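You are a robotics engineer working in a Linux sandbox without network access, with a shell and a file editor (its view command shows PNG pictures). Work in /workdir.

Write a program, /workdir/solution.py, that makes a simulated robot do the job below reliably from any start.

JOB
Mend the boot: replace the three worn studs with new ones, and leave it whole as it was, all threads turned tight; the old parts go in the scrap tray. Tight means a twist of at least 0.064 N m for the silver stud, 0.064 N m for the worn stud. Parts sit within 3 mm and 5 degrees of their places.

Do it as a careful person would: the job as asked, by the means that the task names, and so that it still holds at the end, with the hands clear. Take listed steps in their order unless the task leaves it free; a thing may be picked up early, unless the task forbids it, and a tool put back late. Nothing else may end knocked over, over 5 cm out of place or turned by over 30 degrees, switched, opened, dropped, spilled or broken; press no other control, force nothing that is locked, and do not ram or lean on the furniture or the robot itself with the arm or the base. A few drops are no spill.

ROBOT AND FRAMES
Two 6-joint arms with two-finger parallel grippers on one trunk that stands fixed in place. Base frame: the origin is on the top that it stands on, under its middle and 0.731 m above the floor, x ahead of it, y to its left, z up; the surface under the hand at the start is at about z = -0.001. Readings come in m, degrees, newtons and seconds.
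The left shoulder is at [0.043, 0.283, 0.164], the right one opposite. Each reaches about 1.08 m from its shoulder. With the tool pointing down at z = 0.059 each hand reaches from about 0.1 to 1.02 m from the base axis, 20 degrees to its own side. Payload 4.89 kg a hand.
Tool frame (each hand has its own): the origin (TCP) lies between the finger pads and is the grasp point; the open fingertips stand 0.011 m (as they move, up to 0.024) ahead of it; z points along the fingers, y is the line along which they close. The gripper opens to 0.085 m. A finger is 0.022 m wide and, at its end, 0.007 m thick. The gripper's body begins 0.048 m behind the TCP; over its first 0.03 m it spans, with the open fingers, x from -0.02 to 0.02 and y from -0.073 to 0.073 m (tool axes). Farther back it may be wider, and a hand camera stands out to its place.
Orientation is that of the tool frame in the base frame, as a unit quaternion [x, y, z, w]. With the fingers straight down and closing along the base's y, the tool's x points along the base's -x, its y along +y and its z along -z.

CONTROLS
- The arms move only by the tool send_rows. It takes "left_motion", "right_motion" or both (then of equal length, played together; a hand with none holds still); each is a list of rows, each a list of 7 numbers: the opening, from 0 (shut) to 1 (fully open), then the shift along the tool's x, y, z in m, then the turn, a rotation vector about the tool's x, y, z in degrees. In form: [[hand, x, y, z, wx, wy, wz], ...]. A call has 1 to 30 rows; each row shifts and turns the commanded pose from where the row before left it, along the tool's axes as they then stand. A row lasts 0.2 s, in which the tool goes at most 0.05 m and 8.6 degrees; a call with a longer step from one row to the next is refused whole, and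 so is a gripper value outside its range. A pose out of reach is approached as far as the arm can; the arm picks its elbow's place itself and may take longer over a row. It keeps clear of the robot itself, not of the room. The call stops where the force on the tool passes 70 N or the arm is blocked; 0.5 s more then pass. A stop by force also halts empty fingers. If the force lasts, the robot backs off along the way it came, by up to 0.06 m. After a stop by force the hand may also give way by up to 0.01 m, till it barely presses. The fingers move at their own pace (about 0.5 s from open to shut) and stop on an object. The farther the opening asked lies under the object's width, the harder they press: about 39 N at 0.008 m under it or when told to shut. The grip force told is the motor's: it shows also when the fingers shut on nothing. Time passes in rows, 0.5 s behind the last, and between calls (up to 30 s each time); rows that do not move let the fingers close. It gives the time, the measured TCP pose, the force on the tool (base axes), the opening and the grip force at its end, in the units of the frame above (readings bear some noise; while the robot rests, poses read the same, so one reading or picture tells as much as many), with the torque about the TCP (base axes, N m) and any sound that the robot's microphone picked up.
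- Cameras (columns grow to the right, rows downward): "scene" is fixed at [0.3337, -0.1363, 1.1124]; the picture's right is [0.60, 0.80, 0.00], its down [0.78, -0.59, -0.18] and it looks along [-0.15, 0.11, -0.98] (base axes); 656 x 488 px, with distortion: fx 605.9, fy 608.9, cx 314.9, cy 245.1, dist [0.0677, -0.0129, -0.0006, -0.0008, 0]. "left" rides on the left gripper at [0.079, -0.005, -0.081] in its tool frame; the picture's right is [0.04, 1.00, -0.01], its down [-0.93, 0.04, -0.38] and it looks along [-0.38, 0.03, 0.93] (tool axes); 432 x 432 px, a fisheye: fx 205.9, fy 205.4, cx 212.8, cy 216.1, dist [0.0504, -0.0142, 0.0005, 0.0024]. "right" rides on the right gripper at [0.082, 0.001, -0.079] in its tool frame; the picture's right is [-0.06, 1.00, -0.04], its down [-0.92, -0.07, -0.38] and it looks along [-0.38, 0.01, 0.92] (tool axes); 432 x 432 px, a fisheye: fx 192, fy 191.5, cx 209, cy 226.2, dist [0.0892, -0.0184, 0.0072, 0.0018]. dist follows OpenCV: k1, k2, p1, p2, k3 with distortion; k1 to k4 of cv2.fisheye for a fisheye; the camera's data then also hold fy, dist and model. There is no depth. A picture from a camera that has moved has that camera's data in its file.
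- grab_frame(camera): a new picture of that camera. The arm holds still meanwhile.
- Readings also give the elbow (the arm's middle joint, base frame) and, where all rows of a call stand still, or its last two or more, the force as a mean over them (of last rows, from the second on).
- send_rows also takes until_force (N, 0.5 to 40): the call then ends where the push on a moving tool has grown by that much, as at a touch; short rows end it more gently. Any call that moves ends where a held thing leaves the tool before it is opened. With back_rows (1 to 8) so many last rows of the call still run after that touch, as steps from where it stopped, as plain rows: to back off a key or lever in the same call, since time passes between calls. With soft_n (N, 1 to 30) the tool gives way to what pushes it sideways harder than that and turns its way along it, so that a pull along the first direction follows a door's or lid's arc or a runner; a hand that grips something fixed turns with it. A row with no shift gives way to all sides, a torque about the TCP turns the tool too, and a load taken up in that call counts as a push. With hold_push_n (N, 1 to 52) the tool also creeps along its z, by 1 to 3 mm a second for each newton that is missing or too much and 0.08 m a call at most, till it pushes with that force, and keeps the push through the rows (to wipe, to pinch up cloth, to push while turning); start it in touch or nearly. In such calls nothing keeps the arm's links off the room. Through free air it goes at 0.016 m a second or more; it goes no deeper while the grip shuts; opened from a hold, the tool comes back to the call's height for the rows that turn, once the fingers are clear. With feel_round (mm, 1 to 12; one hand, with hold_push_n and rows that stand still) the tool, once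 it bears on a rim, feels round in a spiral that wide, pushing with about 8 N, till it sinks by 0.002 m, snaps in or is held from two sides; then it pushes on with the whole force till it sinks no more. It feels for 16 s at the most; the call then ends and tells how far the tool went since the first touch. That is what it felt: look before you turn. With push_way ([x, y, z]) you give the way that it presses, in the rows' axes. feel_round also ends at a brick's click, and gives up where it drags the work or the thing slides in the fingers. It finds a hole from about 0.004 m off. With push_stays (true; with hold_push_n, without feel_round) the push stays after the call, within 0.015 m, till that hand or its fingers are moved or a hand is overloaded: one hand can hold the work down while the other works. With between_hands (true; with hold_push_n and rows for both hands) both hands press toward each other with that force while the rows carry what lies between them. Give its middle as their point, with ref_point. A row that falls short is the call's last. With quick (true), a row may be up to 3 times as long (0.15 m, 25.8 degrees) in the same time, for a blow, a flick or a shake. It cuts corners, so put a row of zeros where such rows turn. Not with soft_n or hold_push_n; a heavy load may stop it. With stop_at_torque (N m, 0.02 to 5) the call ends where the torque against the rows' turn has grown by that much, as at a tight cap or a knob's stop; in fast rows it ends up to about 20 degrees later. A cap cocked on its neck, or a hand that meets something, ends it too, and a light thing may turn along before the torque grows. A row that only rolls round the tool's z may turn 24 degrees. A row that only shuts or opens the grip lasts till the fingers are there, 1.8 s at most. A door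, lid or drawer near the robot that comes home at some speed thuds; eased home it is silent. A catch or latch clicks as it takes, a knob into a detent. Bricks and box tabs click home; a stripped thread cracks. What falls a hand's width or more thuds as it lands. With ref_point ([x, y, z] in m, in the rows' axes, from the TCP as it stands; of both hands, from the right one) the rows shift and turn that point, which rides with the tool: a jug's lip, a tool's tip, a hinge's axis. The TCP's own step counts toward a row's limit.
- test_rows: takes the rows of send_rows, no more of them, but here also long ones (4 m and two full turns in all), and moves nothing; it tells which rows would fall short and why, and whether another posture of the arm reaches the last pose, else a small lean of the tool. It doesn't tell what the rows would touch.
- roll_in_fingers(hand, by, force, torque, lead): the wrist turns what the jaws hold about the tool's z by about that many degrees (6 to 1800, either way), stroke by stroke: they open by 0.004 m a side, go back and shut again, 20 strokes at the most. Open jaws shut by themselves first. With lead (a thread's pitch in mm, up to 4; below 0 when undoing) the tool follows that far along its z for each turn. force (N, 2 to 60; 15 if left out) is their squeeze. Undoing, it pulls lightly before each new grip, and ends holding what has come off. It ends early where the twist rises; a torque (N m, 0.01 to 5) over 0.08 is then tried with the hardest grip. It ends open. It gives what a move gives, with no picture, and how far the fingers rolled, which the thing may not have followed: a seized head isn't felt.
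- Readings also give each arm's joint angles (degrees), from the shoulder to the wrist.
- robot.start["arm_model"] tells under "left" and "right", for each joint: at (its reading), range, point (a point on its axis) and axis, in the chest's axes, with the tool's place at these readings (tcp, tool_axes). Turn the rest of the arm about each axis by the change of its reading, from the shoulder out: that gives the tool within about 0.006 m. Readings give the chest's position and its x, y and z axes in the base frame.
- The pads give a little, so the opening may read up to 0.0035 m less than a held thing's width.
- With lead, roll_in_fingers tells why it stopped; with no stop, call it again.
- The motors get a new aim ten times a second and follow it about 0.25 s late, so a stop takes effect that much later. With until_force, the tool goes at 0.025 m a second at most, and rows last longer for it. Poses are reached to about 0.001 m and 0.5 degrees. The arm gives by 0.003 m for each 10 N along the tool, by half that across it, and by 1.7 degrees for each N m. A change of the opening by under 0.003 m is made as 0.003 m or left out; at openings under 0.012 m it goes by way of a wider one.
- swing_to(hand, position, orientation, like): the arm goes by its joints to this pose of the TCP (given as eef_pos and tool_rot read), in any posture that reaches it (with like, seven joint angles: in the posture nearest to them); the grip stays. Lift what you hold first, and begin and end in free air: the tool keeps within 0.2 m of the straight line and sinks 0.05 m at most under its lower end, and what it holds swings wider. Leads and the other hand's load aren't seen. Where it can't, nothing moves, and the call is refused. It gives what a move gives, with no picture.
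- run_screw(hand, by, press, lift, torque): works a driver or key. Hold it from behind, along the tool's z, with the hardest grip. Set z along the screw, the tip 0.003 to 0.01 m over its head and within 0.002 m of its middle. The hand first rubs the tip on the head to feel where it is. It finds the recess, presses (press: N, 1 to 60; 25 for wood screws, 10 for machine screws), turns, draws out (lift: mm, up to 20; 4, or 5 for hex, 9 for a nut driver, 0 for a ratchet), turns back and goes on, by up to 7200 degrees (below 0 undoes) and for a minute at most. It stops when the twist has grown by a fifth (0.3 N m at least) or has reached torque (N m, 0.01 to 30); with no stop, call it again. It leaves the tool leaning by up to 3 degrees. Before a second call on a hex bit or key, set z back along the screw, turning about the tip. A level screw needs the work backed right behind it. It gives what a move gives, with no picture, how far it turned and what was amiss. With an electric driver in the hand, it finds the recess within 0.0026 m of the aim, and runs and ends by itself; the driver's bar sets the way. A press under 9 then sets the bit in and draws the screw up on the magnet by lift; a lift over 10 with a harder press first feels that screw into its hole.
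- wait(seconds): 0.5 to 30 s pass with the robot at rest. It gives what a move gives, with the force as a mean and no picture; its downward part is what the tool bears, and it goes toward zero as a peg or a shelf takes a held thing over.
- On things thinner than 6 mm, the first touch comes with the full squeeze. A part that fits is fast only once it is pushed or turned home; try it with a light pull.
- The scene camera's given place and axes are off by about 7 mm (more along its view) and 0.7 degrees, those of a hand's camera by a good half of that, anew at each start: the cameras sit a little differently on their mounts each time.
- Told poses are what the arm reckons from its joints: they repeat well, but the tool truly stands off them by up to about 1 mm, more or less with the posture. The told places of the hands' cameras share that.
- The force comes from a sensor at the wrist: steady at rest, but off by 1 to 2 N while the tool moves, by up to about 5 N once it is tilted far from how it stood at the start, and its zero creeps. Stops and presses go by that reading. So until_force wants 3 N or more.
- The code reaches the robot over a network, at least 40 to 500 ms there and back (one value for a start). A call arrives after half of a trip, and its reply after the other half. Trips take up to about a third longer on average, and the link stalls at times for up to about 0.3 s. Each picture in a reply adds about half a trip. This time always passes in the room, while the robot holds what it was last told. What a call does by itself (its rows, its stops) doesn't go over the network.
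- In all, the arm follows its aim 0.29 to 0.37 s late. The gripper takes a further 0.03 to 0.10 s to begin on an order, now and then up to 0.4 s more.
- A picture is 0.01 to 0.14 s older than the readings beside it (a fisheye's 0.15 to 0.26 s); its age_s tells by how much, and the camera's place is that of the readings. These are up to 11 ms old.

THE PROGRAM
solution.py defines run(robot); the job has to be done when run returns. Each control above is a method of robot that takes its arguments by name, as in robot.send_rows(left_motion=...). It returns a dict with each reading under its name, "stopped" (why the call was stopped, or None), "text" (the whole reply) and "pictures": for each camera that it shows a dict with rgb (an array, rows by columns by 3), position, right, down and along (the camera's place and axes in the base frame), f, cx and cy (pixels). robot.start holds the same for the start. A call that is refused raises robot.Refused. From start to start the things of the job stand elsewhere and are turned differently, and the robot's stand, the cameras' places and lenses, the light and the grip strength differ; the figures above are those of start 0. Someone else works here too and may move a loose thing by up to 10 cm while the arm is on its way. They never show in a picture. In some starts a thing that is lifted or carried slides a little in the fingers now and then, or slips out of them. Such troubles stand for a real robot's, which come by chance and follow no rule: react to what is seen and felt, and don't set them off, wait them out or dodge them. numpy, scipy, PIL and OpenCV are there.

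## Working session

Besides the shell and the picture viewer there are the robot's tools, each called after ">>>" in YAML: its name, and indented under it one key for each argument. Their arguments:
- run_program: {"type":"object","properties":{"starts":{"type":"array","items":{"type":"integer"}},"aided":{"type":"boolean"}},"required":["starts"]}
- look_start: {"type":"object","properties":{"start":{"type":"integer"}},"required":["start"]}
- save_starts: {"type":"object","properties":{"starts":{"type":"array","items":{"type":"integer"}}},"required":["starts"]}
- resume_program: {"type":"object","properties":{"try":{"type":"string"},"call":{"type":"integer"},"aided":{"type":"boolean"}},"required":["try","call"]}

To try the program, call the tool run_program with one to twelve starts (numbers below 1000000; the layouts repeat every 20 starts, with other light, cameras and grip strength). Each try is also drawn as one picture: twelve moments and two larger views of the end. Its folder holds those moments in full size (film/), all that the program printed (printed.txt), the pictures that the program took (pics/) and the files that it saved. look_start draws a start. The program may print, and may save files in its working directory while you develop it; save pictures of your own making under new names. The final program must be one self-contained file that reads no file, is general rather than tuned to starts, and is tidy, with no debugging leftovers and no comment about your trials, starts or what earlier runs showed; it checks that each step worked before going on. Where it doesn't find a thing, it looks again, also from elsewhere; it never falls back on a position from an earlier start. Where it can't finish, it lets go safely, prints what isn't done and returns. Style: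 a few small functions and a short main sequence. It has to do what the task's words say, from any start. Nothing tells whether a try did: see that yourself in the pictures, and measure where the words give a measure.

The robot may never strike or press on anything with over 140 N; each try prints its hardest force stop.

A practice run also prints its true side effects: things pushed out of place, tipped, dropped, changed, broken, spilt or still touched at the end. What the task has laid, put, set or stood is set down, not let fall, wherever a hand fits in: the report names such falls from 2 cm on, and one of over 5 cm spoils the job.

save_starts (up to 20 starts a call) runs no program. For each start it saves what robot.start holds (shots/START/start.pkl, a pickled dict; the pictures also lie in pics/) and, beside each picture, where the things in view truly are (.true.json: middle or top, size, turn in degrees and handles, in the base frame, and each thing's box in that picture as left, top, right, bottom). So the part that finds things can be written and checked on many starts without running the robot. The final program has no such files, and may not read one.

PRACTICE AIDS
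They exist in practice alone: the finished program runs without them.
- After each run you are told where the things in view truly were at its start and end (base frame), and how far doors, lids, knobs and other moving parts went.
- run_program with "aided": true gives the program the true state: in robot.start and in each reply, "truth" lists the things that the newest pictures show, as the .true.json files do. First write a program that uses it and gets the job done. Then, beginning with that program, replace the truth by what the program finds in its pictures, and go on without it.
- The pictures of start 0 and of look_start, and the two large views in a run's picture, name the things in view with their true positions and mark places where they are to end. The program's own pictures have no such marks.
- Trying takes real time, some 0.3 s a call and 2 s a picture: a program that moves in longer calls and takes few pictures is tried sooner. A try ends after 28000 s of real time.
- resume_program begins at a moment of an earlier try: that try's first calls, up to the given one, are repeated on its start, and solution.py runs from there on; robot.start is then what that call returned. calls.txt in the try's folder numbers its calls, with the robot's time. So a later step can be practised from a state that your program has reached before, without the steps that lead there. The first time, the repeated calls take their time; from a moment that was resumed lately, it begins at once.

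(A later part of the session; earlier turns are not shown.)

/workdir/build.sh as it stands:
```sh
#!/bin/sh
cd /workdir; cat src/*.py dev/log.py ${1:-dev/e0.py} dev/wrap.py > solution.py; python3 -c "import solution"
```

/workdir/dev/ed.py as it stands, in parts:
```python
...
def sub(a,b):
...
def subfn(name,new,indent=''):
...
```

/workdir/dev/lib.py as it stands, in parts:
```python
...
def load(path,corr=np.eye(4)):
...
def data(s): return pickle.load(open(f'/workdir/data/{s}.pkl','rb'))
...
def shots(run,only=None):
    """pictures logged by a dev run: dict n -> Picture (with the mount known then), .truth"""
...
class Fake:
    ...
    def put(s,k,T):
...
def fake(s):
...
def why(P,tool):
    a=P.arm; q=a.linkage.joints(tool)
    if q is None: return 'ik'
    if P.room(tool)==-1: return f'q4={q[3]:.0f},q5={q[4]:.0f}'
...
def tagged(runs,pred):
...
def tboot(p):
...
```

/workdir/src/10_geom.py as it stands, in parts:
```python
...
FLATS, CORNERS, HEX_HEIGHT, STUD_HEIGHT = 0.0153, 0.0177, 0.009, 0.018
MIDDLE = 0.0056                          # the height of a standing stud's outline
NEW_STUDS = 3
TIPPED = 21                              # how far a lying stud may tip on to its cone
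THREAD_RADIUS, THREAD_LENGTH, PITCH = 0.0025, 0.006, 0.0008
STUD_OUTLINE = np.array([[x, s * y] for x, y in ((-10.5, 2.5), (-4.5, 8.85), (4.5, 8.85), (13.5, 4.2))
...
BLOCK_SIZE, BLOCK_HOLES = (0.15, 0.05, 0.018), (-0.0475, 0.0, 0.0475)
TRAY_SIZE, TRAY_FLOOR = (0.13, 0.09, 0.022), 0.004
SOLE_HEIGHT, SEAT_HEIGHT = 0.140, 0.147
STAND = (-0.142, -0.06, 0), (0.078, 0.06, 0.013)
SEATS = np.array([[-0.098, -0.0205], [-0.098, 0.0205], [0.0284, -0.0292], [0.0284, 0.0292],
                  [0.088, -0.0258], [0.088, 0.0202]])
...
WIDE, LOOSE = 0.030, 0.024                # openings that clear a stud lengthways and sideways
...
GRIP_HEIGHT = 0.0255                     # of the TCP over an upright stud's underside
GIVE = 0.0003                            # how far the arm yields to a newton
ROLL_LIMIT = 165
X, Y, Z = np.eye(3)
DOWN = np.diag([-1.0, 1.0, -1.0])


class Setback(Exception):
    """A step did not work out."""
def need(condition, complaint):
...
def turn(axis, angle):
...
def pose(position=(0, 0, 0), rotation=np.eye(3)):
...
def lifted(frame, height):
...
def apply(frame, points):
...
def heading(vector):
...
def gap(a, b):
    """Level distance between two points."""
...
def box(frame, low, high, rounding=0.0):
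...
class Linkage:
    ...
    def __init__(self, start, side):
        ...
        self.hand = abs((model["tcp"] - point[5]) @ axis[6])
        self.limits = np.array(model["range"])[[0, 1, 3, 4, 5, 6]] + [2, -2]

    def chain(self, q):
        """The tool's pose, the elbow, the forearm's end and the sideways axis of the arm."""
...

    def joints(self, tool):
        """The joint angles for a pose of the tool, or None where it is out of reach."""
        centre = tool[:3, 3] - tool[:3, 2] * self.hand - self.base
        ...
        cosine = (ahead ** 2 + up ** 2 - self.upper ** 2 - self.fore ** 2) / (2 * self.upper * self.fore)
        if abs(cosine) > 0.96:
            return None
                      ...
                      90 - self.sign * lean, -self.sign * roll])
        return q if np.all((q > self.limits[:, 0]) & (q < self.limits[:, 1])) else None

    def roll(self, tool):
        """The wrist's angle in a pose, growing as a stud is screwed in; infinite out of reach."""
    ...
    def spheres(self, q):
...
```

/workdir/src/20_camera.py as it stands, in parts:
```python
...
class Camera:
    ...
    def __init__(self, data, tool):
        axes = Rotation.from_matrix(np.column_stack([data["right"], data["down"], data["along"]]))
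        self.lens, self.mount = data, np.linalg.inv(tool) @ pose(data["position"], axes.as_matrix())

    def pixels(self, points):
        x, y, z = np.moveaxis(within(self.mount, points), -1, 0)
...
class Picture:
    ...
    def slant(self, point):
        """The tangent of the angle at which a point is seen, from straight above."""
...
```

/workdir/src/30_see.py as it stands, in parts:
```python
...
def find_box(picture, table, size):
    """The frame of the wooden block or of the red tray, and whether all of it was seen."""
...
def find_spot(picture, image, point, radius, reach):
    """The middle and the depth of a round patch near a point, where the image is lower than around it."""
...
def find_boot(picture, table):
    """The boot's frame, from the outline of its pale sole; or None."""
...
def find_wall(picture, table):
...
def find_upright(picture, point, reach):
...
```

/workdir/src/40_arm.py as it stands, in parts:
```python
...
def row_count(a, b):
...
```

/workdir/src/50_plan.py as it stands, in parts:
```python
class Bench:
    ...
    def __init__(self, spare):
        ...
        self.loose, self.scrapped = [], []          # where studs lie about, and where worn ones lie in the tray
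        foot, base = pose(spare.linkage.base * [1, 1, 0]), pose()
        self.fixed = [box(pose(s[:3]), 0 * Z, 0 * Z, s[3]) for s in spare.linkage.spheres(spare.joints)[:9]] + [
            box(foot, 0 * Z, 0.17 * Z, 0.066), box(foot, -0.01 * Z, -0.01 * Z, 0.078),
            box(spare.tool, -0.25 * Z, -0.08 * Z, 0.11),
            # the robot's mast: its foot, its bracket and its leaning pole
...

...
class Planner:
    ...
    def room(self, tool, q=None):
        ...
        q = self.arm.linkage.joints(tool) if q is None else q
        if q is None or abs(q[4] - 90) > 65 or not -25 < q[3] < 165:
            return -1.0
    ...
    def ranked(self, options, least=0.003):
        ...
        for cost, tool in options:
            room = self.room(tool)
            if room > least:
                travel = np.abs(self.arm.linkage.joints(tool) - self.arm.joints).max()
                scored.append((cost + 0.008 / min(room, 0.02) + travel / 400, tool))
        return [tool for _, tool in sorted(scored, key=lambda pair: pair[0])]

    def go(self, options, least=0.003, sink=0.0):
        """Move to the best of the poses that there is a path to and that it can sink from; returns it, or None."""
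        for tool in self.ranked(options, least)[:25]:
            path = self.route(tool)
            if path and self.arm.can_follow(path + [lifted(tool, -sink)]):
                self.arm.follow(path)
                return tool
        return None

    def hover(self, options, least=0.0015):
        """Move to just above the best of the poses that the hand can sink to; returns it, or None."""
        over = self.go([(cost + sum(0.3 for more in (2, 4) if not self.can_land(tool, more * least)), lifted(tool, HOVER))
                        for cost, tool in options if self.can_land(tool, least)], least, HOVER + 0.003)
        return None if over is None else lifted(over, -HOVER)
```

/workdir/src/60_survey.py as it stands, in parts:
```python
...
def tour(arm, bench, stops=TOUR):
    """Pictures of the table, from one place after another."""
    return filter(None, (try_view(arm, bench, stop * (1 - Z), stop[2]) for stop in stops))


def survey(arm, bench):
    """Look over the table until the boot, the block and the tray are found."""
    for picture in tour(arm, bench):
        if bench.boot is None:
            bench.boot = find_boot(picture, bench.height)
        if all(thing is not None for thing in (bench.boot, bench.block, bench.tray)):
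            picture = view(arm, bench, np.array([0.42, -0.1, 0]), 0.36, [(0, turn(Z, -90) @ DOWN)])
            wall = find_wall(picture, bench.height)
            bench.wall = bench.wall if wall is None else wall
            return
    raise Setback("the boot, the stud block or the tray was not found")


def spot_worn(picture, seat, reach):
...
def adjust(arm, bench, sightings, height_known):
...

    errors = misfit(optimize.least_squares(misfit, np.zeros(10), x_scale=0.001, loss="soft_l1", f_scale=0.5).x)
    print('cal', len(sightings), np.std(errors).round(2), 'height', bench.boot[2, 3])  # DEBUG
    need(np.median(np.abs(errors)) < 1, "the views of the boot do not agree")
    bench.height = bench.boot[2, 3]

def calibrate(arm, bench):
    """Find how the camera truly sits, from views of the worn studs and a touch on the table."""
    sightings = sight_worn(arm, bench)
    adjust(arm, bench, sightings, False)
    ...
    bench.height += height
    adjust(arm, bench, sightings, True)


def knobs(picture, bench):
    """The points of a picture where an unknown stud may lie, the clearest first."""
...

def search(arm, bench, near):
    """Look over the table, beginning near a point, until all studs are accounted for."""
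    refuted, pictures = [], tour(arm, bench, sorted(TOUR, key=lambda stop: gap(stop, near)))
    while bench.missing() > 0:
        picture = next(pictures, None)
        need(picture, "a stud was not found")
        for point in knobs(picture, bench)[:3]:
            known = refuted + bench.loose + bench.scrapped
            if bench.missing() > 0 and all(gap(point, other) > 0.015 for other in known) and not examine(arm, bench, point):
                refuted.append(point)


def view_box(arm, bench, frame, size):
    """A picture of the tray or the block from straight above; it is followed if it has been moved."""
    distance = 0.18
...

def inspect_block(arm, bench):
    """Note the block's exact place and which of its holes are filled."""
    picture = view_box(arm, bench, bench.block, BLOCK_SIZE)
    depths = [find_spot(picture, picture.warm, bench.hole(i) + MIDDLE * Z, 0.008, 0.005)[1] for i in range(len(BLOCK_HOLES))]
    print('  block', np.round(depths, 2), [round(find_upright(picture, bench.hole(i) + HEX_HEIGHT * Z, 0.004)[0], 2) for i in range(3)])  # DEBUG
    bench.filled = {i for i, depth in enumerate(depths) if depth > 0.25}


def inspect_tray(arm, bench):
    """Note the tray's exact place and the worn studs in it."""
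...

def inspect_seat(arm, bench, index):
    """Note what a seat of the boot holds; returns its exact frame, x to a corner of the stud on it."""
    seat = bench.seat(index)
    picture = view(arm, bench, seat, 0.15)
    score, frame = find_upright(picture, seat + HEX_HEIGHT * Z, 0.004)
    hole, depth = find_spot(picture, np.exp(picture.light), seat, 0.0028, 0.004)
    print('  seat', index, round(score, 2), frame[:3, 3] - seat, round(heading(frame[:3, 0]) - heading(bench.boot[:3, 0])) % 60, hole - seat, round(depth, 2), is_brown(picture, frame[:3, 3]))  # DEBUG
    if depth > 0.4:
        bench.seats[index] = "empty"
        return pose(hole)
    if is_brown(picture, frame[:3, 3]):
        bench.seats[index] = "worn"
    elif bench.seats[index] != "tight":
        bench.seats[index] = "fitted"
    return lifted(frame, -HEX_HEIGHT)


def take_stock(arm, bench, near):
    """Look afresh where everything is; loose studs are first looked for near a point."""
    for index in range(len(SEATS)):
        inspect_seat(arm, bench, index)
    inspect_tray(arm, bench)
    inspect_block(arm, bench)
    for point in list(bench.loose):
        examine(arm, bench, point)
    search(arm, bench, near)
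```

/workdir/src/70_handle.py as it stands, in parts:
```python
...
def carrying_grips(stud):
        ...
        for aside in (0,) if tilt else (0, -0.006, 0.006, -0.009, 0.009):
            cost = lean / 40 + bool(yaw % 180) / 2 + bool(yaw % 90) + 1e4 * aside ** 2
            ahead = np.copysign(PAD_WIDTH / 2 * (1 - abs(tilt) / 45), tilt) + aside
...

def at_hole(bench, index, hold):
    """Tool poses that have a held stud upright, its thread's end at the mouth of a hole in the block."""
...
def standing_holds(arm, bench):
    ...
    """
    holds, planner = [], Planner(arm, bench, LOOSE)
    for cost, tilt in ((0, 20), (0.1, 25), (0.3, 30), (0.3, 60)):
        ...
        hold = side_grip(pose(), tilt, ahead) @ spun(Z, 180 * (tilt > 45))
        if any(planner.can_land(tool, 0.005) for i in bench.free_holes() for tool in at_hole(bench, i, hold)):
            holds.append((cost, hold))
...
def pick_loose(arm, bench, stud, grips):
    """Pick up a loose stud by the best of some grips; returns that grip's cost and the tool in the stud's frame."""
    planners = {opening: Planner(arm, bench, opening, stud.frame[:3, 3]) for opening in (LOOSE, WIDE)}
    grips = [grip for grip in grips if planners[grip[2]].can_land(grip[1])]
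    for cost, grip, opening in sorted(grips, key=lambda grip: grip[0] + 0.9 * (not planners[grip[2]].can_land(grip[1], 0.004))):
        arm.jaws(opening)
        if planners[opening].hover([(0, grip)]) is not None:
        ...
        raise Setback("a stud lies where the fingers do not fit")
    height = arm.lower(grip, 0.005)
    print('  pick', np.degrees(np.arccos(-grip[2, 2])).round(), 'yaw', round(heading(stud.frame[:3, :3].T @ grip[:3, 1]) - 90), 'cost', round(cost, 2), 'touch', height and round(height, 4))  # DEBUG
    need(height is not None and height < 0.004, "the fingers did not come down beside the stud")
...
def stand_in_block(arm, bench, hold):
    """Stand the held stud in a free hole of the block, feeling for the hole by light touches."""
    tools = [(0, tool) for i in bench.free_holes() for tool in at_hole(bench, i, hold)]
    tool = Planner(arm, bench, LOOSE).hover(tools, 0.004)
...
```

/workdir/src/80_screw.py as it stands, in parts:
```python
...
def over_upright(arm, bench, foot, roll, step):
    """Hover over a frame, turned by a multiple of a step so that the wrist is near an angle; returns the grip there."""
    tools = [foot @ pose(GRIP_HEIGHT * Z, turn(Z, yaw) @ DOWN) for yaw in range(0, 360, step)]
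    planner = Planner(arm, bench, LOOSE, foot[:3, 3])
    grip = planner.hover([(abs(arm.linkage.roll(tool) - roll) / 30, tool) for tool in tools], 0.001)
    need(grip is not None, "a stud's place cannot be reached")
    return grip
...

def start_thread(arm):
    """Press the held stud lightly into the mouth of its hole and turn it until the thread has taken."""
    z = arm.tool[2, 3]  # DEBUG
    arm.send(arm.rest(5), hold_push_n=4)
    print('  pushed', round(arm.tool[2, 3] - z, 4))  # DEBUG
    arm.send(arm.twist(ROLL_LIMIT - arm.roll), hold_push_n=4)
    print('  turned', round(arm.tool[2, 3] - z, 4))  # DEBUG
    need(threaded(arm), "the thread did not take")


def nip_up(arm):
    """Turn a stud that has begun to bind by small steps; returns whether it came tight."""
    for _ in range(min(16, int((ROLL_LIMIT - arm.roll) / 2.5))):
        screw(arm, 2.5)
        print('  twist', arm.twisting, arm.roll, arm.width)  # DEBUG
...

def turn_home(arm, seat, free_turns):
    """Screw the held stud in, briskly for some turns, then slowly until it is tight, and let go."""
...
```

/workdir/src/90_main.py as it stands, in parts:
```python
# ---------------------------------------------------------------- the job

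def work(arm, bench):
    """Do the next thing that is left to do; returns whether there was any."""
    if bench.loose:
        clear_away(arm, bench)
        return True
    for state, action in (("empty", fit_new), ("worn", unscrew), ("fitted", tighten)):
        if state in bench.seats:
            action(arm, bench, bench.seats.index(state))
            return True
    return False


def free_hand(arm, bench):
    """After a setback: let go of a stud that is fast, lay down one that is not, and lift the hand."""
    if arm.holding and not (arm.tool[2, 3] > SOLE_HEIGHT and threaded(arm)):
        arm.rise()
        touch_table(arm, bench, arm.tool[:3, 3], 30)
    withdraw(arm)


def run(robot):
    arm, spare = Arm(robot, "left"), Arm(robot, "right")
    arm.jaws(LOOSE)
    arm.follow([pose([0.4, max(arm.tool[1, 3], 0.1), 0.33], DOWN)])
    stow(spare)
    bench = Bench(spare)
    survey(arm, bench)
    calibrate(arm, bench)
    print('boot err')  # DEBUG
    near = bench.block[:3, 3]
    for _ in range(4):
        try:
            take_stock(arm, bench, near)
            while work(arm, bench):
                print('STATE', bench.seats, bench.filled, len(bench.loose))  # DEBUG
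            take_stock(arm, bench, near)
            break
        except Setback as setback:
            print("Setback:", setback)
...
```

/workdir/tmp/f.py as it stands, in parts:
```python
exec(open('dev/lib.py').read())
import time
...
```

```bash
cd /workdir && cat > tmp/e.py <<'EOF'
exec(open('dev/ed.py').read())
# kinematic limits
sub('''        self.limits = np.array(model["range"])[[0, 1, 3, 4, 5, 6]] + [2, -2]
''','''        self.limits = np.clip(np.transpose(model["range"])[:, [0, 1, 3, 4, 5, 6]] + [[1], [-1]],
                              [-360, -360, 15, -26, 24, -360], [360, 360, 165, 166, 156, 360])
''')
sub('''    def joints(self, tool):
        """The joint angles for a pose of the tool, or None where it is out of reach."""''','''    def joints(self, tool, margin=0.0):
        """The joint angles for a pose of the tool, or None where it is out of reach."""''')
sub("abs(cosine) > 0.96","abs(cosine) > 1")
sub("np.all((q > self.limits[:, 0]) & (q < self.limits[:, 1]))","np.all((q - margin > self.limits[0]) & (q + margin < self.limits[1]))")
sub("        if q is None or abs(q[4] - 90) > 65 or not -25 < q[3] < 165:","        if q is None:")
subfn('route','''
    def clear(self, start, end):
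        """Whether the straight line between two sets of joint angles runs through free air."""
        count = int(np.abs((end - start) * [1, 1, 1, 0.5, 0.5, 0.2]).max()) + 2
        return all(self.room(self.arm.linkage.chain(q)[0], q) > 0.014 for q in np.linspace(start, end, count))

    def route(self, goal):
        """A clear path from where the tool is to a pose, or None."""
        outs, ins = self.exits(self.arm.aim), self.exits(goal)
        for height in np.arange(0, 0.37, 0.04) if outs and ins else ():
            out, over = (next((p for p in poses if p[2, 3] >= height), poses[-1]) for poses in (outs, ins))
            start, end = map(self.arm.linkage.joints, (out, over))
            if self.clear(start, end):
                return [out, out] + self.arm.sweep(start, end) + [over, goal]
        return None

    def retreat(self):
        """Move out into the open over the table, by way of any posture that is clear."""
        arm, chance, outs = self.arm, np.random.default_rng(0), self.exits(self.arm.aim)
        for out, spread in itertools.product(outs[-1:], np.linspace(0, 50, 400)):
            start, end = arm.linkage.joints(out), arm.linkage.joints(pose(HOME, DOWN))
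            via = np.clip((start + end) / 2 + spread * chance.normal(size=6), *arm.linkage.limits)
            if self.clear(start, via) and self.clear(via, end):
                path = [out, out] + arm.sweep(start, via) + arm.sweep(via, end)
                if arm.can_follow(path):
                    return arm.follow(path)
        raise Setback("the arm has no clear way out")
''','    ')
sub('''            room = self.room(tool)
            if room > least:
                travel = np.abs(self.arm.linkage.joints(tool) - self.arm.joints).max()
                scored.append((cost + 0.008 / min(room, 0.02) + travel / 400, tool))
''','''            q = self.arm.linkage.joints(tool, 1.5)
            room = -1.0 if q is None else self.room(tool, q)
            if room > least:
                scored.append((cost + 0.008 / min(room, 0.02) + np.abs(q - self.arm.joints).max() / 400, tool))
''')
subfn('go','''
    def go(self, options, least=0.003, sink=0.0):
        """Move to the best of the poses that there is a path to and that it can sink from; returns it, or None."""
        tools = self.ranked(options, least)[:25]
        for tool in tools:
            path = self.route(tool)
            if path and self.arm.can_follow(path + [lifted(tool, -sink)]):
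                self.arm.follow(path)
                return tool
        if tools and np.linalg.norm(self.arm.aim[:3, 3] - HOME) > 0.02:
            self.retreat()
            return self.go(options, least, sink)
        return None
''','    ')
sub("ROLL_LIMIT = 165\n","ROLL_LIMIT = 165\nHOME = (0.36, 0.05, 0.3)\nSTOWING = np.array([[0, -20, 105, 85, 90, 0], [0, -42, 105, 63, 90, 0], [0, -10, 18, 8, 90, 90],\n                    [40, 0, 18, 18, 90, 90], [90, 0, 18, 18, 90, 90]], float)  # the spare arm's joint angles\n")
subfn('stow','''
def stow(arm, spare):
    """Make way, then draw the spare arm in, stand it upright and turn its shoulder away from the work."""
    if np.abs(spare.joints - STOWING[-1]).max() > 5:
        arm.follow([pose([0.4, max(arm.tool[1, 3], 0.1), 0.33], DOWN)])
        for q in STOWING:
            spare.follow(spare.sweep(spare.joints, q))
    need(np.abs(spare.joints - STOWING[-1]).max() <= 5, "the spare arm did not reach its place")
''')
sub("spare.linkage.spheres(spare.joints)[:9]","spare.linkage.spheres(STOWING[-1])[:9]")
sub("box(spare.tool, -0.25","box(spare.linkage.chain(STOWING[-1])[0], -0.25")
sub('''        foot, base = pose''','''        self.tried = []                             # the grips that have been tried on loose studs
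        foot, base = pose''')
sub("np.linalg.inv(tool) @ pose(data[\"position\"], axes.as_matrix())\n","np.linalg.inv(tool) @ pose(data[\"position\"], axes.as_matrix())\n        self.calibrated = False\n")

subfn('survey','''
def survey(arm, bench):
    """Look over the table until the boot, the block and the tray have been seen."""
    seen = np.zeros(3, bool)
    for picture in tour(arm, bench):
        boot = find_boot(picture, bench.height)
        if boot is not None and (bench.boot is None or np.abs(apply(boot - bench.boot, STAND)).max() > 0.01):
            bench.boot = boot
        seen |= [boot is not None] + [find_box(picture, bench.height, size)[1] for size in (TRAY_SIZE, BLOCK_SIZE)]
        if seen.all():
            return
    raise Setback("the boot, the stud block or the tray was not found")
''')
sub('''    errors = misfit(optimize.least_squares(misfit, np.zeros(10), x_scale=0.001, loss="soft_l1", f_scale=0.5).x)
    print('cal', len(sightings), np.std(errors).round(2), 'height', bench.boot[2, 3])  # DEBUG
    need(np.median(np.abs(errors)) < 1, "the views of the boot do not agree")
''','''    fit = optimize.least_squares(misfit, np.zeros(10), x_scale=0.001, loss="soft_l1", f_scale=0.5)
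    agreed = np.percentile(np.abs(fit.fun), 90) < 1.5
    misfit(fit.x * agreed)
    print('cal', len(sightings), np.percentile(np.abs(fit.fun), [50, 90, 100]).round(2), 'height', bench.boot[2, 3])  # DEBUG
    need(agreed, "the views of the boot do not agree")
''')
sub('''    """Find how the camera truly sits, from views of the worn studs and a touch on the table."""
''','''    """Find the wall, and how the camera truly sits, from views of the worn studs and a touch on the table."""
    wall = find_wall(view(arm, bench, np.array([0.42, -0.1, 0.17]), 0.19, [(0, turn(Z, -90) @ DOWN)]), bench.height)
    bench.wall = bench.wall if wall is None else wall
''')
sub('''    adjust(arm, bench, sightings, True)
''','''    adjust(arm, bench, sightings, True)
    arm.camera.calibrated = True
    print('boot err')  # DEBUG
''')
sub("try_view(arm, bench, stop * (1 - Z), stop[2])","try_view(arm, bench, stop - 0.15 * Z, 0.15)")
subfn('search','''
def search(arm, bench, near):
    """Look over the table, beginning near a point, until all studs are accounted for; if need be twice, and closer."""
    stops = sorted(TOUR, key=lambda stop: gap(stop, near))
    for refuted, most in (([bench.hole(i) for i in bench.free_holes()], 2), ([], 5)):
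        for picture in tour(arm, bench, stops):
            for point in [point for point in knobs(picture, bench) if gap(point, arm.linkage.base) > 0.13
                          and all(gap(point, other) > 0.012 for other in refuted)][:most]:
                if not examine(arm, bench, point):
                    refuted.append(point)
                if bench.missing() <= 0:
                    return
    raise Setback("a stud was not found")
''')
subfn('inspect_block','''
def inspect_block(arm, bench):
    """Note the block's exact place and which of its holes are filled."""
    picture = view_box(arm, bench, bench.block, BLOCK_SIZE)
    print('  block', [(round(find_spot(picture, picture.warm, bench.hole(i) + MIDDLE * Z, 0.008, 0.005)[1], 2), round(float(find_upright(picture, bench.hole(i) + HEX_HEIGHT * Z, 0.005)[0]), 2)) for i in range(3)])  # DEBUG
    bench.filled = {i for i in range(len(BLOCK_HOLES))
                    if find_spot(picture, picture.warm, bench.hole(i) + MIDDLE * Z, 0.008, 0.005)[1] > 0.2
                    and find_upright(picture, bench.hole(i) + HEX_HEIGHT * Z, 0.005)[0] > 0.3}
''')
subfn('inspect_seat','''
def inspect_seat(arm, bench, index):
    """Note what a seat of the boot holds; returns its exact frame, x to a corner of the stud on it."""
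    picture = view(arm, bench, bench.seat(index), 0.15)
    score, top = find_upright(picture, bench.seat(index) + HEX_HEIGHT * Z, 0.009)
    hole, depth = find_spot(picture, picture.light - picture.warm, top[:3, 3] - HEX_HEIGHT * Z, 0.0035, 0.001)
    print('  seat', index, round(score, 2), top[:3, 3] - bench.seat(index), round(heading(top[:3, 0]) - heading(bench.boot[:3, 0])) % 60, round(depth, 2), is_brown(picture, top[:3, 3]))  # DEBUG
    need(score > 0.08, "a seat of the boot was not seen")
    if depth > 0.5:
        bench.seats[index] = "empty"
        return pose(hole)
    if is_brown(picture, top[:3, 3]):
        bench.seats[index] = "worn"
    elif bench.seats[index] != "tight":
        bench.seats[index] = "fitted"
    return lifted(top, -HEX_HEIGHT)
''')
subfn('take_stock','''
def take_stock(arm, bench, near):
    """Look afresh where everything is; loose studs are first looked for near a point."""
    survey(arm, bench)
    if not arm.camera.calibrated:
        calibrate(arm, bench)
    for index in range(len(SEATS)):
        inspect_seat(arm, bench, index)
    inspect_tray(arm, bench)
    inspect_block(arm, bench)
    for point in list(bench.loose):
        examine(arm, bench, point)
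    if bench.missing() > 0:
        search(arm, bench, bench.block[:3, 3] if near is None else near)
''')
# handling
sub("cost = lean / 40 + bool(yaw % 180) / 2 + bool(yaw % 90) + 1e4 * aside ** 2","cost = lean / 40 + 1.5 * bool(yaw % 180) + 1e4 * aside ** 2")
sub('''def at_hole(bench, index, hold):''','''def top_grips(foot, step=60):
    """Tool poses on an upright stud, a step apart; the first takes it by two flats."""
    return [foot @ pose(GRIP_HEIGHT * Z, turn(Z, yaw) @ DOWN) for yaw in range(0, 360, step)]


def usable_holes(arm, bench):
    """The free holes of the block from which a stud can be taken again, however it is turned."""
    planner = Planner(arm, bench, LOOSE)
    return [i for i in bench.free_holes() if all(
        any(planner.can_land(tool, 0.004) for tool in top_grips(pose(bench.hole(i), turn(Z, yaw)))) for yaw in (0, 20, 40))]


def at_hole(bench, index, hold):''')
sub('''    holds, planner = [], Planner(arm, bench, LOOSE)''','''    holds, planner, holes = [], Planner(arm, bench, LOOSE), usable_holes(arm, bench)''')
sub("for i in bench.free_holes() for tool in at_hole(bench, i, hold)):","for i in holes for tool in at_hole(bench, i, hold)):")
sub("tools = [(0, tool) for i in bench.free_holes() for tool","tools = [(0, tool) for i in usable_holes(arm, bench) for tool")
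sub('''    planners = {opening: Planner(arm, bench, opening, stud.frame[:3, 3]) for opening in (LOOSE, WIDE)}
    grips = [grip for grip in grips if planners[grip[2]].can_land(grip[1])]
    for cost, grip, opening in sorted(grips, key=lambda grip: grip[0] + 0.9 * (not planners[grip[2]].can_land(grip[1], 0.004))):
''','''    def rank(cost, tool, opening):
        cramped = not planners[opening].can_land(tool, 0.004)
        return cost + 0.9 * cramped + sum(0.7 for other in bench.tried if row_count(tool, other) < 0.5)

    planners = {opening: Planner(arm, bench, opening, stud.frame[:3, 3]) for opening in (LOOSE, WIDE)}
    grips = [(cost, tool, opening) for cost, tool, opening in grips if planners[opening].can_land(tool)]
    for cost, grip, opening in sorted(grips, key=lambda option: rank(*option)):
''')
sub('''    height = arm.lower(grip, 0.005)
''','''    bench.tried.append(grip)
    height = arm.lower(grip, 0.005)
''')
# screwing
sub('''    tools = [foot @ pose(GRIP_HEIGHT * Z, turn(Z, yaw) @ DOWN) for yaw in range(0, 360, step)]
    planner = Planner(arm, bench, LOOSE, foot[:3, 3])
    grip = planner.hover([(abs(arm.linkage.roll(tool) - roll) / 30, tool) for tool in tools], 0.001)
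''','''    options = [(abs(arm.linkage.roll(tool) - roll) / 30, tool) for tool in top_grips(foot, step)]
    grip = Planner(arm, bench, LOOSE, foot[:3, 3]).hover(options, 0.001)
''')
subfn('unscrew','''
def turn_out(arm):
    """Unscrew the held stud and lift it off."""
    for _ in range(12):
        need(not screw(arm, -ROLL_LIMIT - arm.roll), "a stud would not turn")
        if not threaded(arm):
            arm.rise()
            return need(arm.holding, "the stud slipped away")
        regrip(arm, ROLL_LIMIT, arm.aim[2, 3])
    raise Setback("a stud would not come out")


def remove_worn(arm, bench, index):
    """Take a worn stud out of the boot and put it in the scrap tray."""
    seat = inspect_seat(arm, bench, index)
    need(bench.seats[index] == "worn", "the worn stud was not seen on its seat")
    take_upright(arm, bench, seat, ROLL_LIMIT)
    turn_out(arm)
    bench.seats[index] = "empty"
    discard(arm, bench)
''')
subfn('start_thread','''
def start_thread(arm):
    """Press the held stud lightly into the mouth of its hole and turn it until the thread has taken."""
    z = arm.tool[2, 3]  # DEBUG
    for _ in range(2):
        arm.send(arm.rest(5) + arm.twist(-ROLL_LIMIT - arm.roll), hold_push_n=4)
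        print('  pushed', round(arm.tool[2, 3] - z, 4))  # DEBUG
        arm.send(arm.twist(ROLL_LIMIT - arm.roll), hold_push_n=4)
        print('  turned', round(arm.tool[2, 3] - z, 4))  # DEBUG
        need(arm.holding, "the stud slipped away")
        if threaded(arm):
            return
    raise Setback("the thread did not take")
''')
subfn('turn_home','''
def turn_home(arm, seat, turns):
    """Screw the held stud in until it is tight; returns how many of the expected turns were left over."""
    for _ in range(14):
        if arm.roll > ROLL_LIMIT - 60:
            regrip(arm, -ROLL_LIMIT, seat[2, 3] + GRIP_HEIGHT + max(turns, 0.5) * PITCH)
        start = arm.roll
        tight = screw(arm, ROLL_LIMIT - start, 23.5 if turns > 1.2 else 11, stop_at_torque=0.06) and nip_up(arm)
        turns -= (arm.roll - start) / 360
        if tight:
            print('  tight', round(turns, 2))  # DEBUG
            return turns
    raise Setback("a stud would not come tight")
''')
subfn('fit_new','''
def take_new(arm, bench):
    """Lift a new stud out of the block."""
    hole = min(bench.filled)
    picture = view(arm, bench, bench.hole(hole), 0.15)
    score, top = find_upright(picture, bench.hole(hole) + HEX_HEIGHT * Z, 0.006)
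    print('  new', top[:3, 3] - bench.hole(hole), round(score, 2))  # DEBUG
    need(score > 0.3 and picture.slant(top[:3, 3]) < 0.3, "the new stud was not seen in the block")
    take_upright(arm, bench, lifted(top, -HEX_HEIGHT), -ROLL_LIMIT)
    arm.rise()
    bench.filled.remove(hole)


def fit_new(arm, bench, index):
    """Screw a new stud into an empty seat."""
    seat = inspect_seat(arm, bench, index)
    need(bench.seats[index] == "empty", "the seat is not empty")
    take_new(arm, bench)
    height = arm.lower(over_upright(arm, bench, lifted(seat, THREAD_LENGTH), -ROLL_LIMIT, 10), 0.007)
    print('  mouth', height)  # DEBUG
    need(height is not None, "the seat was not felt")
    start_thread(arm)
    if turn_home(arm, seat, TURNS - 1) > 1:
        turn_out(arm)
        raise Setback("the thread bound before the stud was home")
    withdraw(arm)
    bench.seats[index] = "tight"
''')
sub('''        start_thread(arm)
    turn_home(arm, seat, 0)
''','''        start_thread(arm)
    if not nip_up(arm):
        turn_home(arm, seat, 0)
    withdraw(arm)
''')
sub("THREAD_RADIUS, THREAD_LENGTH, PITCH = 0.0025, 0.006, 0.0008","THREAD_RADIUS, THREAD_LENGTH, PITCH, TURNS = 0.0025, 0.006, 0.0008, 6")
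open('src/90_main.py','w').write('''# ---------------------------------------------------------------- the job

def work(arm, bench):
    """Do the next thing that is left to do; returns whether there was any."""
    print('STATE', bench.seats, bench.filled, len(bench.loose))  # DEBUG
    if bench.loose and not bench.filled:
        clear_away(arm, bench)
        return True
    for state, action in (("empty", fit_new), ("worn", remove_worn), ("fitted", tighten)):
        if state in bench.seats:
            need(bench.filled or state == "fitted", "no new stud is at hand")
            action(arm, bench, bench.seats.index(state))
            return True
    return False


def free_hand(arm, bench):
    """Let go of a stud that is fast, lay down one that is not, and take the hand out into the open."""
    if arm.holding and not threaded(arm):
        arm.rise()
        touch_table(arm, bench, arm.tool[:3, 3], 30)
    withdraw(arm)
    Planner(arm, bench, WIDE).retreat()


def run(robot):
    arm, spare = Arm(robot, "left"), Arm(robot, "right")
    bench, trouble, done = Bench(spare), None, False
    arm.jaws(LOOSE)
    for _ in range(ATTEMPTS):
        try:
            stow(arm, spare)
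            take_stock(arm, bench, trouble)
            done = not work(arm, bench)
            need(not all(work(arm, bench) for _ in range(20)), "the work does not get on")
        except (Setback, robot.Refused) as setback:
            print("Setback:", setback)
            trouble = arm.tool[:3, 3]
        try:
            free_hand(arm, bench)
        except (Setback, robot.Refused) as setback:
            print("Setback:", setback)
        if done:
            return print("The boot is mended.")
    print("Not done. The seats are:", ", ".join(bench.seats) + ". Worn studs in the tray:", len(bench.scrapped))
''')
sub("NEW_STUDS = 3\n","NEW_STUDS = 3\nATTEMPTS = 8\n")
EOF
python3 tmp/e.py && ./build.sh && cat > tmp/t.py <<'EOF'
exec(open('dev/lib.py').read())
for s in range(20):
    a,b,st=fake(s); b.filled=set(); t=time.time()
    print(s,usable_holes(a,b),[c for c,h in standing_holds(a,b)],round(time.time()-t,2),end=' | ')
a,b,st=fake(5); p=shots('026_start5',117)[117]; T=p.tool.copy(); T[:3,3]=[0.2316, -0.2332, 0.0559]
a.robot.put('left',T); a.reply=a.robot.rep; a.aim=T; b.loose=[]; b.filled={0,1}; t=time.time()
Planner(a,b,0.0244).retreat(); print(a.aim[:3,3],time.time()-t)
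EOF
python3 tmp/t.py; grep -h '^cal' runs/026*/log.txt | head -4
```

```text
0 [0, 1, 2] [0, 0.1, 0.3, 0.3] 0.02 | 1 [0, 1, 2] [0, 0.1, 0.3, 0.3] 0.03 | 2 [0, 1, 2] [0, 0.1, 0.3, 0.3] 0.02 | 3 [0, 1, 2] [0, 0.1, 0.3, 0.3] 0.03 | 4 [0, 1, 2] [0, 0.1, 0.3, 0.3] 0.03 | 5 [1, 2] [0, 0.1, 0.3, 0.3] 0.03 | 6 [0, 1, 2] [0, 0.1, 0.3, 0.3] 0.02 | 7 [0, 1, 2] [0, 0.1, 0.3, 0.3] 0.02 | 8 [0, 1, 2] [0, 0.1, 0.3, 0.3] 0.02 | 9 [0, 1, 2] [0, 0.1, 0.3, 0.3] 0.02 | 10 [0, 1, 2] [0, 0.1, 0.3, 0.3] 0.03 | 11 [1, 2] [0, 0.1, 0.3, 0.3] 0.02 | 12 [0, 1, 2] [0, 0.1, 0.3, 0.3] 0.02 | 13 [0, 1, 2] [0, 0.1, 0.3, 0.3] 0.02 | 14 [0, 1, 2] [0, 0.1, 0.3, 0.3] 0.02 | 15 [0, 1, 2] [0, 0.1, 0.3, 0.3] 0.02 | 16 [0, 1, 2] [0, 0.1, 0.3, 0.3] 0.03 | 17 [0, 1, 2] [0, 0.1, 0.3, 0.3] 0.03 | 18 [0, 1, 2] [0, 0.1, 0.3, 0.3] 0.02 | 19 [0, 1, 2] [0, 0.1, 0.3, 0.3] 0.02 | [0.36 0.05 0.3 ] 0.03892040252685547
cal 12 0.21 height -0.008819110273075135
cal 12 0.22 height -0.007800681392474885
cal 13 0.2 height -0.007987575718214351
cal 13 0.27 height -0.006501493212543268
```

```bash
cd /workdir && cat > tmp/t.py <<'EOF'
exec(open('dev/lib.py').read())
S=np.c_[SEATS,np.full(6,SEAT_HEIGHT)]
for name,p in tagged('02[56]*',lambda t:t=='survey'):
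    run=name.split(':')[0]; last=sorted(glob.glob(f'runs/{run}/p_*.pkl'))[-1]; p.camera.mount=pickle.load(open(last,'rb'))['mount']
    B=tboot(p)
    if B is None: continue
    t=time.time(); F=find_boot(p,B[2,3])
    print(name[4:],p.eye.round(2),None if F is None else ((np.linalg.norm(apply(F-B,S),axis=1).max()*1000).round(1),(np.abs(apply(F-B,STAND)).max()*1000).round(1)),round(time.time()-t,1))
EOF
python3 tmp/t.py | sed 's/np.float64//g' | paste - -
```

```text
start0:10 [0.27 0.02 0.42] ((2.6), (2.6)) 1.7	start0:14 [ 0.42 -0.1   0.36] None 1.7
start10:10 [0.27 0.02 0.42] ((1.8), (1.9)) 1.6	start10:14 [ 0.42 -0.1   0.36] None 1.6
start12:10 [0.27 0.02 0.42] ((3.1), (3.7)) 1.7	start12:14 [ 0.42 -0.1   0.36] None 1.8
start18:10 [0.27 0.02 0.42] ((3.8), (3.9)) 1.7	start18:14 [ 0.42 -0.1   0.36] None 1.5
start2:10 [0.27 0.02 0.42] ((2.7), (2.4)) 1.8	start2:14 [ 0.42 -0.1   0.36] None 1.6
start6:10 [0.27 0.02 0.42] ((3.1), (2.9)) 1.7	start6:14 [ 0.42 -0.1   0.36] None 1.6
start1:10 [0.27 0.02 0.42] ((2.4), (2.5)) 1.6	start1:14 [ 0.22 -0.2   0.32] None 1.6
start1:18 [ 0.42 -0.1   0.36] None 1.7	start11:10 [0.27 0.02 0.42] ((2.3), (2.6)) 1.6
start11:14 [ 0.42 -0.1   0.36] None 1.7	start13:10 [0.27 0.02 0.42] ((1.8), (2.4)) 1.6
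start13:14 [ 0.42 -0.1   0.36] None 1.7	start14:10 [0.27 0.02 0.42] ((4.0), (3.7)) 1.7
start14:14 [ 0.42 -0.1   0.36] None 1.6	start3:10 [0.27 0.02 0.42] ((2.2), (2.9)) 1.6
start3:14 [ 0.42 -0.1   0.36] None 1.7	start4:10 [0.27 0.02 0.42] ((1.7), (1.3)) 1.7
start4:14 [ 0.42 -0.1   0.36] None 1.6	start5:10 [0.27 0.02 0.42] ((1.5), (1.5)) 1.5
start5:14 [ 0.42 -0.1   0.36] None 1.5	start7:10 [0.27 0.02 0.42] ((2.6), (3.0)) 1.7
start7:14 [ 0.42 -0.1   0.36] None 1.7	start8:10 [0.27 0.02 0.42] ((3.7), (4.4)) 1.8
start8:14 [ 0.42 -0.1   0.36] None 1.7	start9:10 [0.27 0.02 0.42] ((2.2), (1.8)) 1.7
start9:14 [ 0.42 -0.1   0.36] None 1.8	
```

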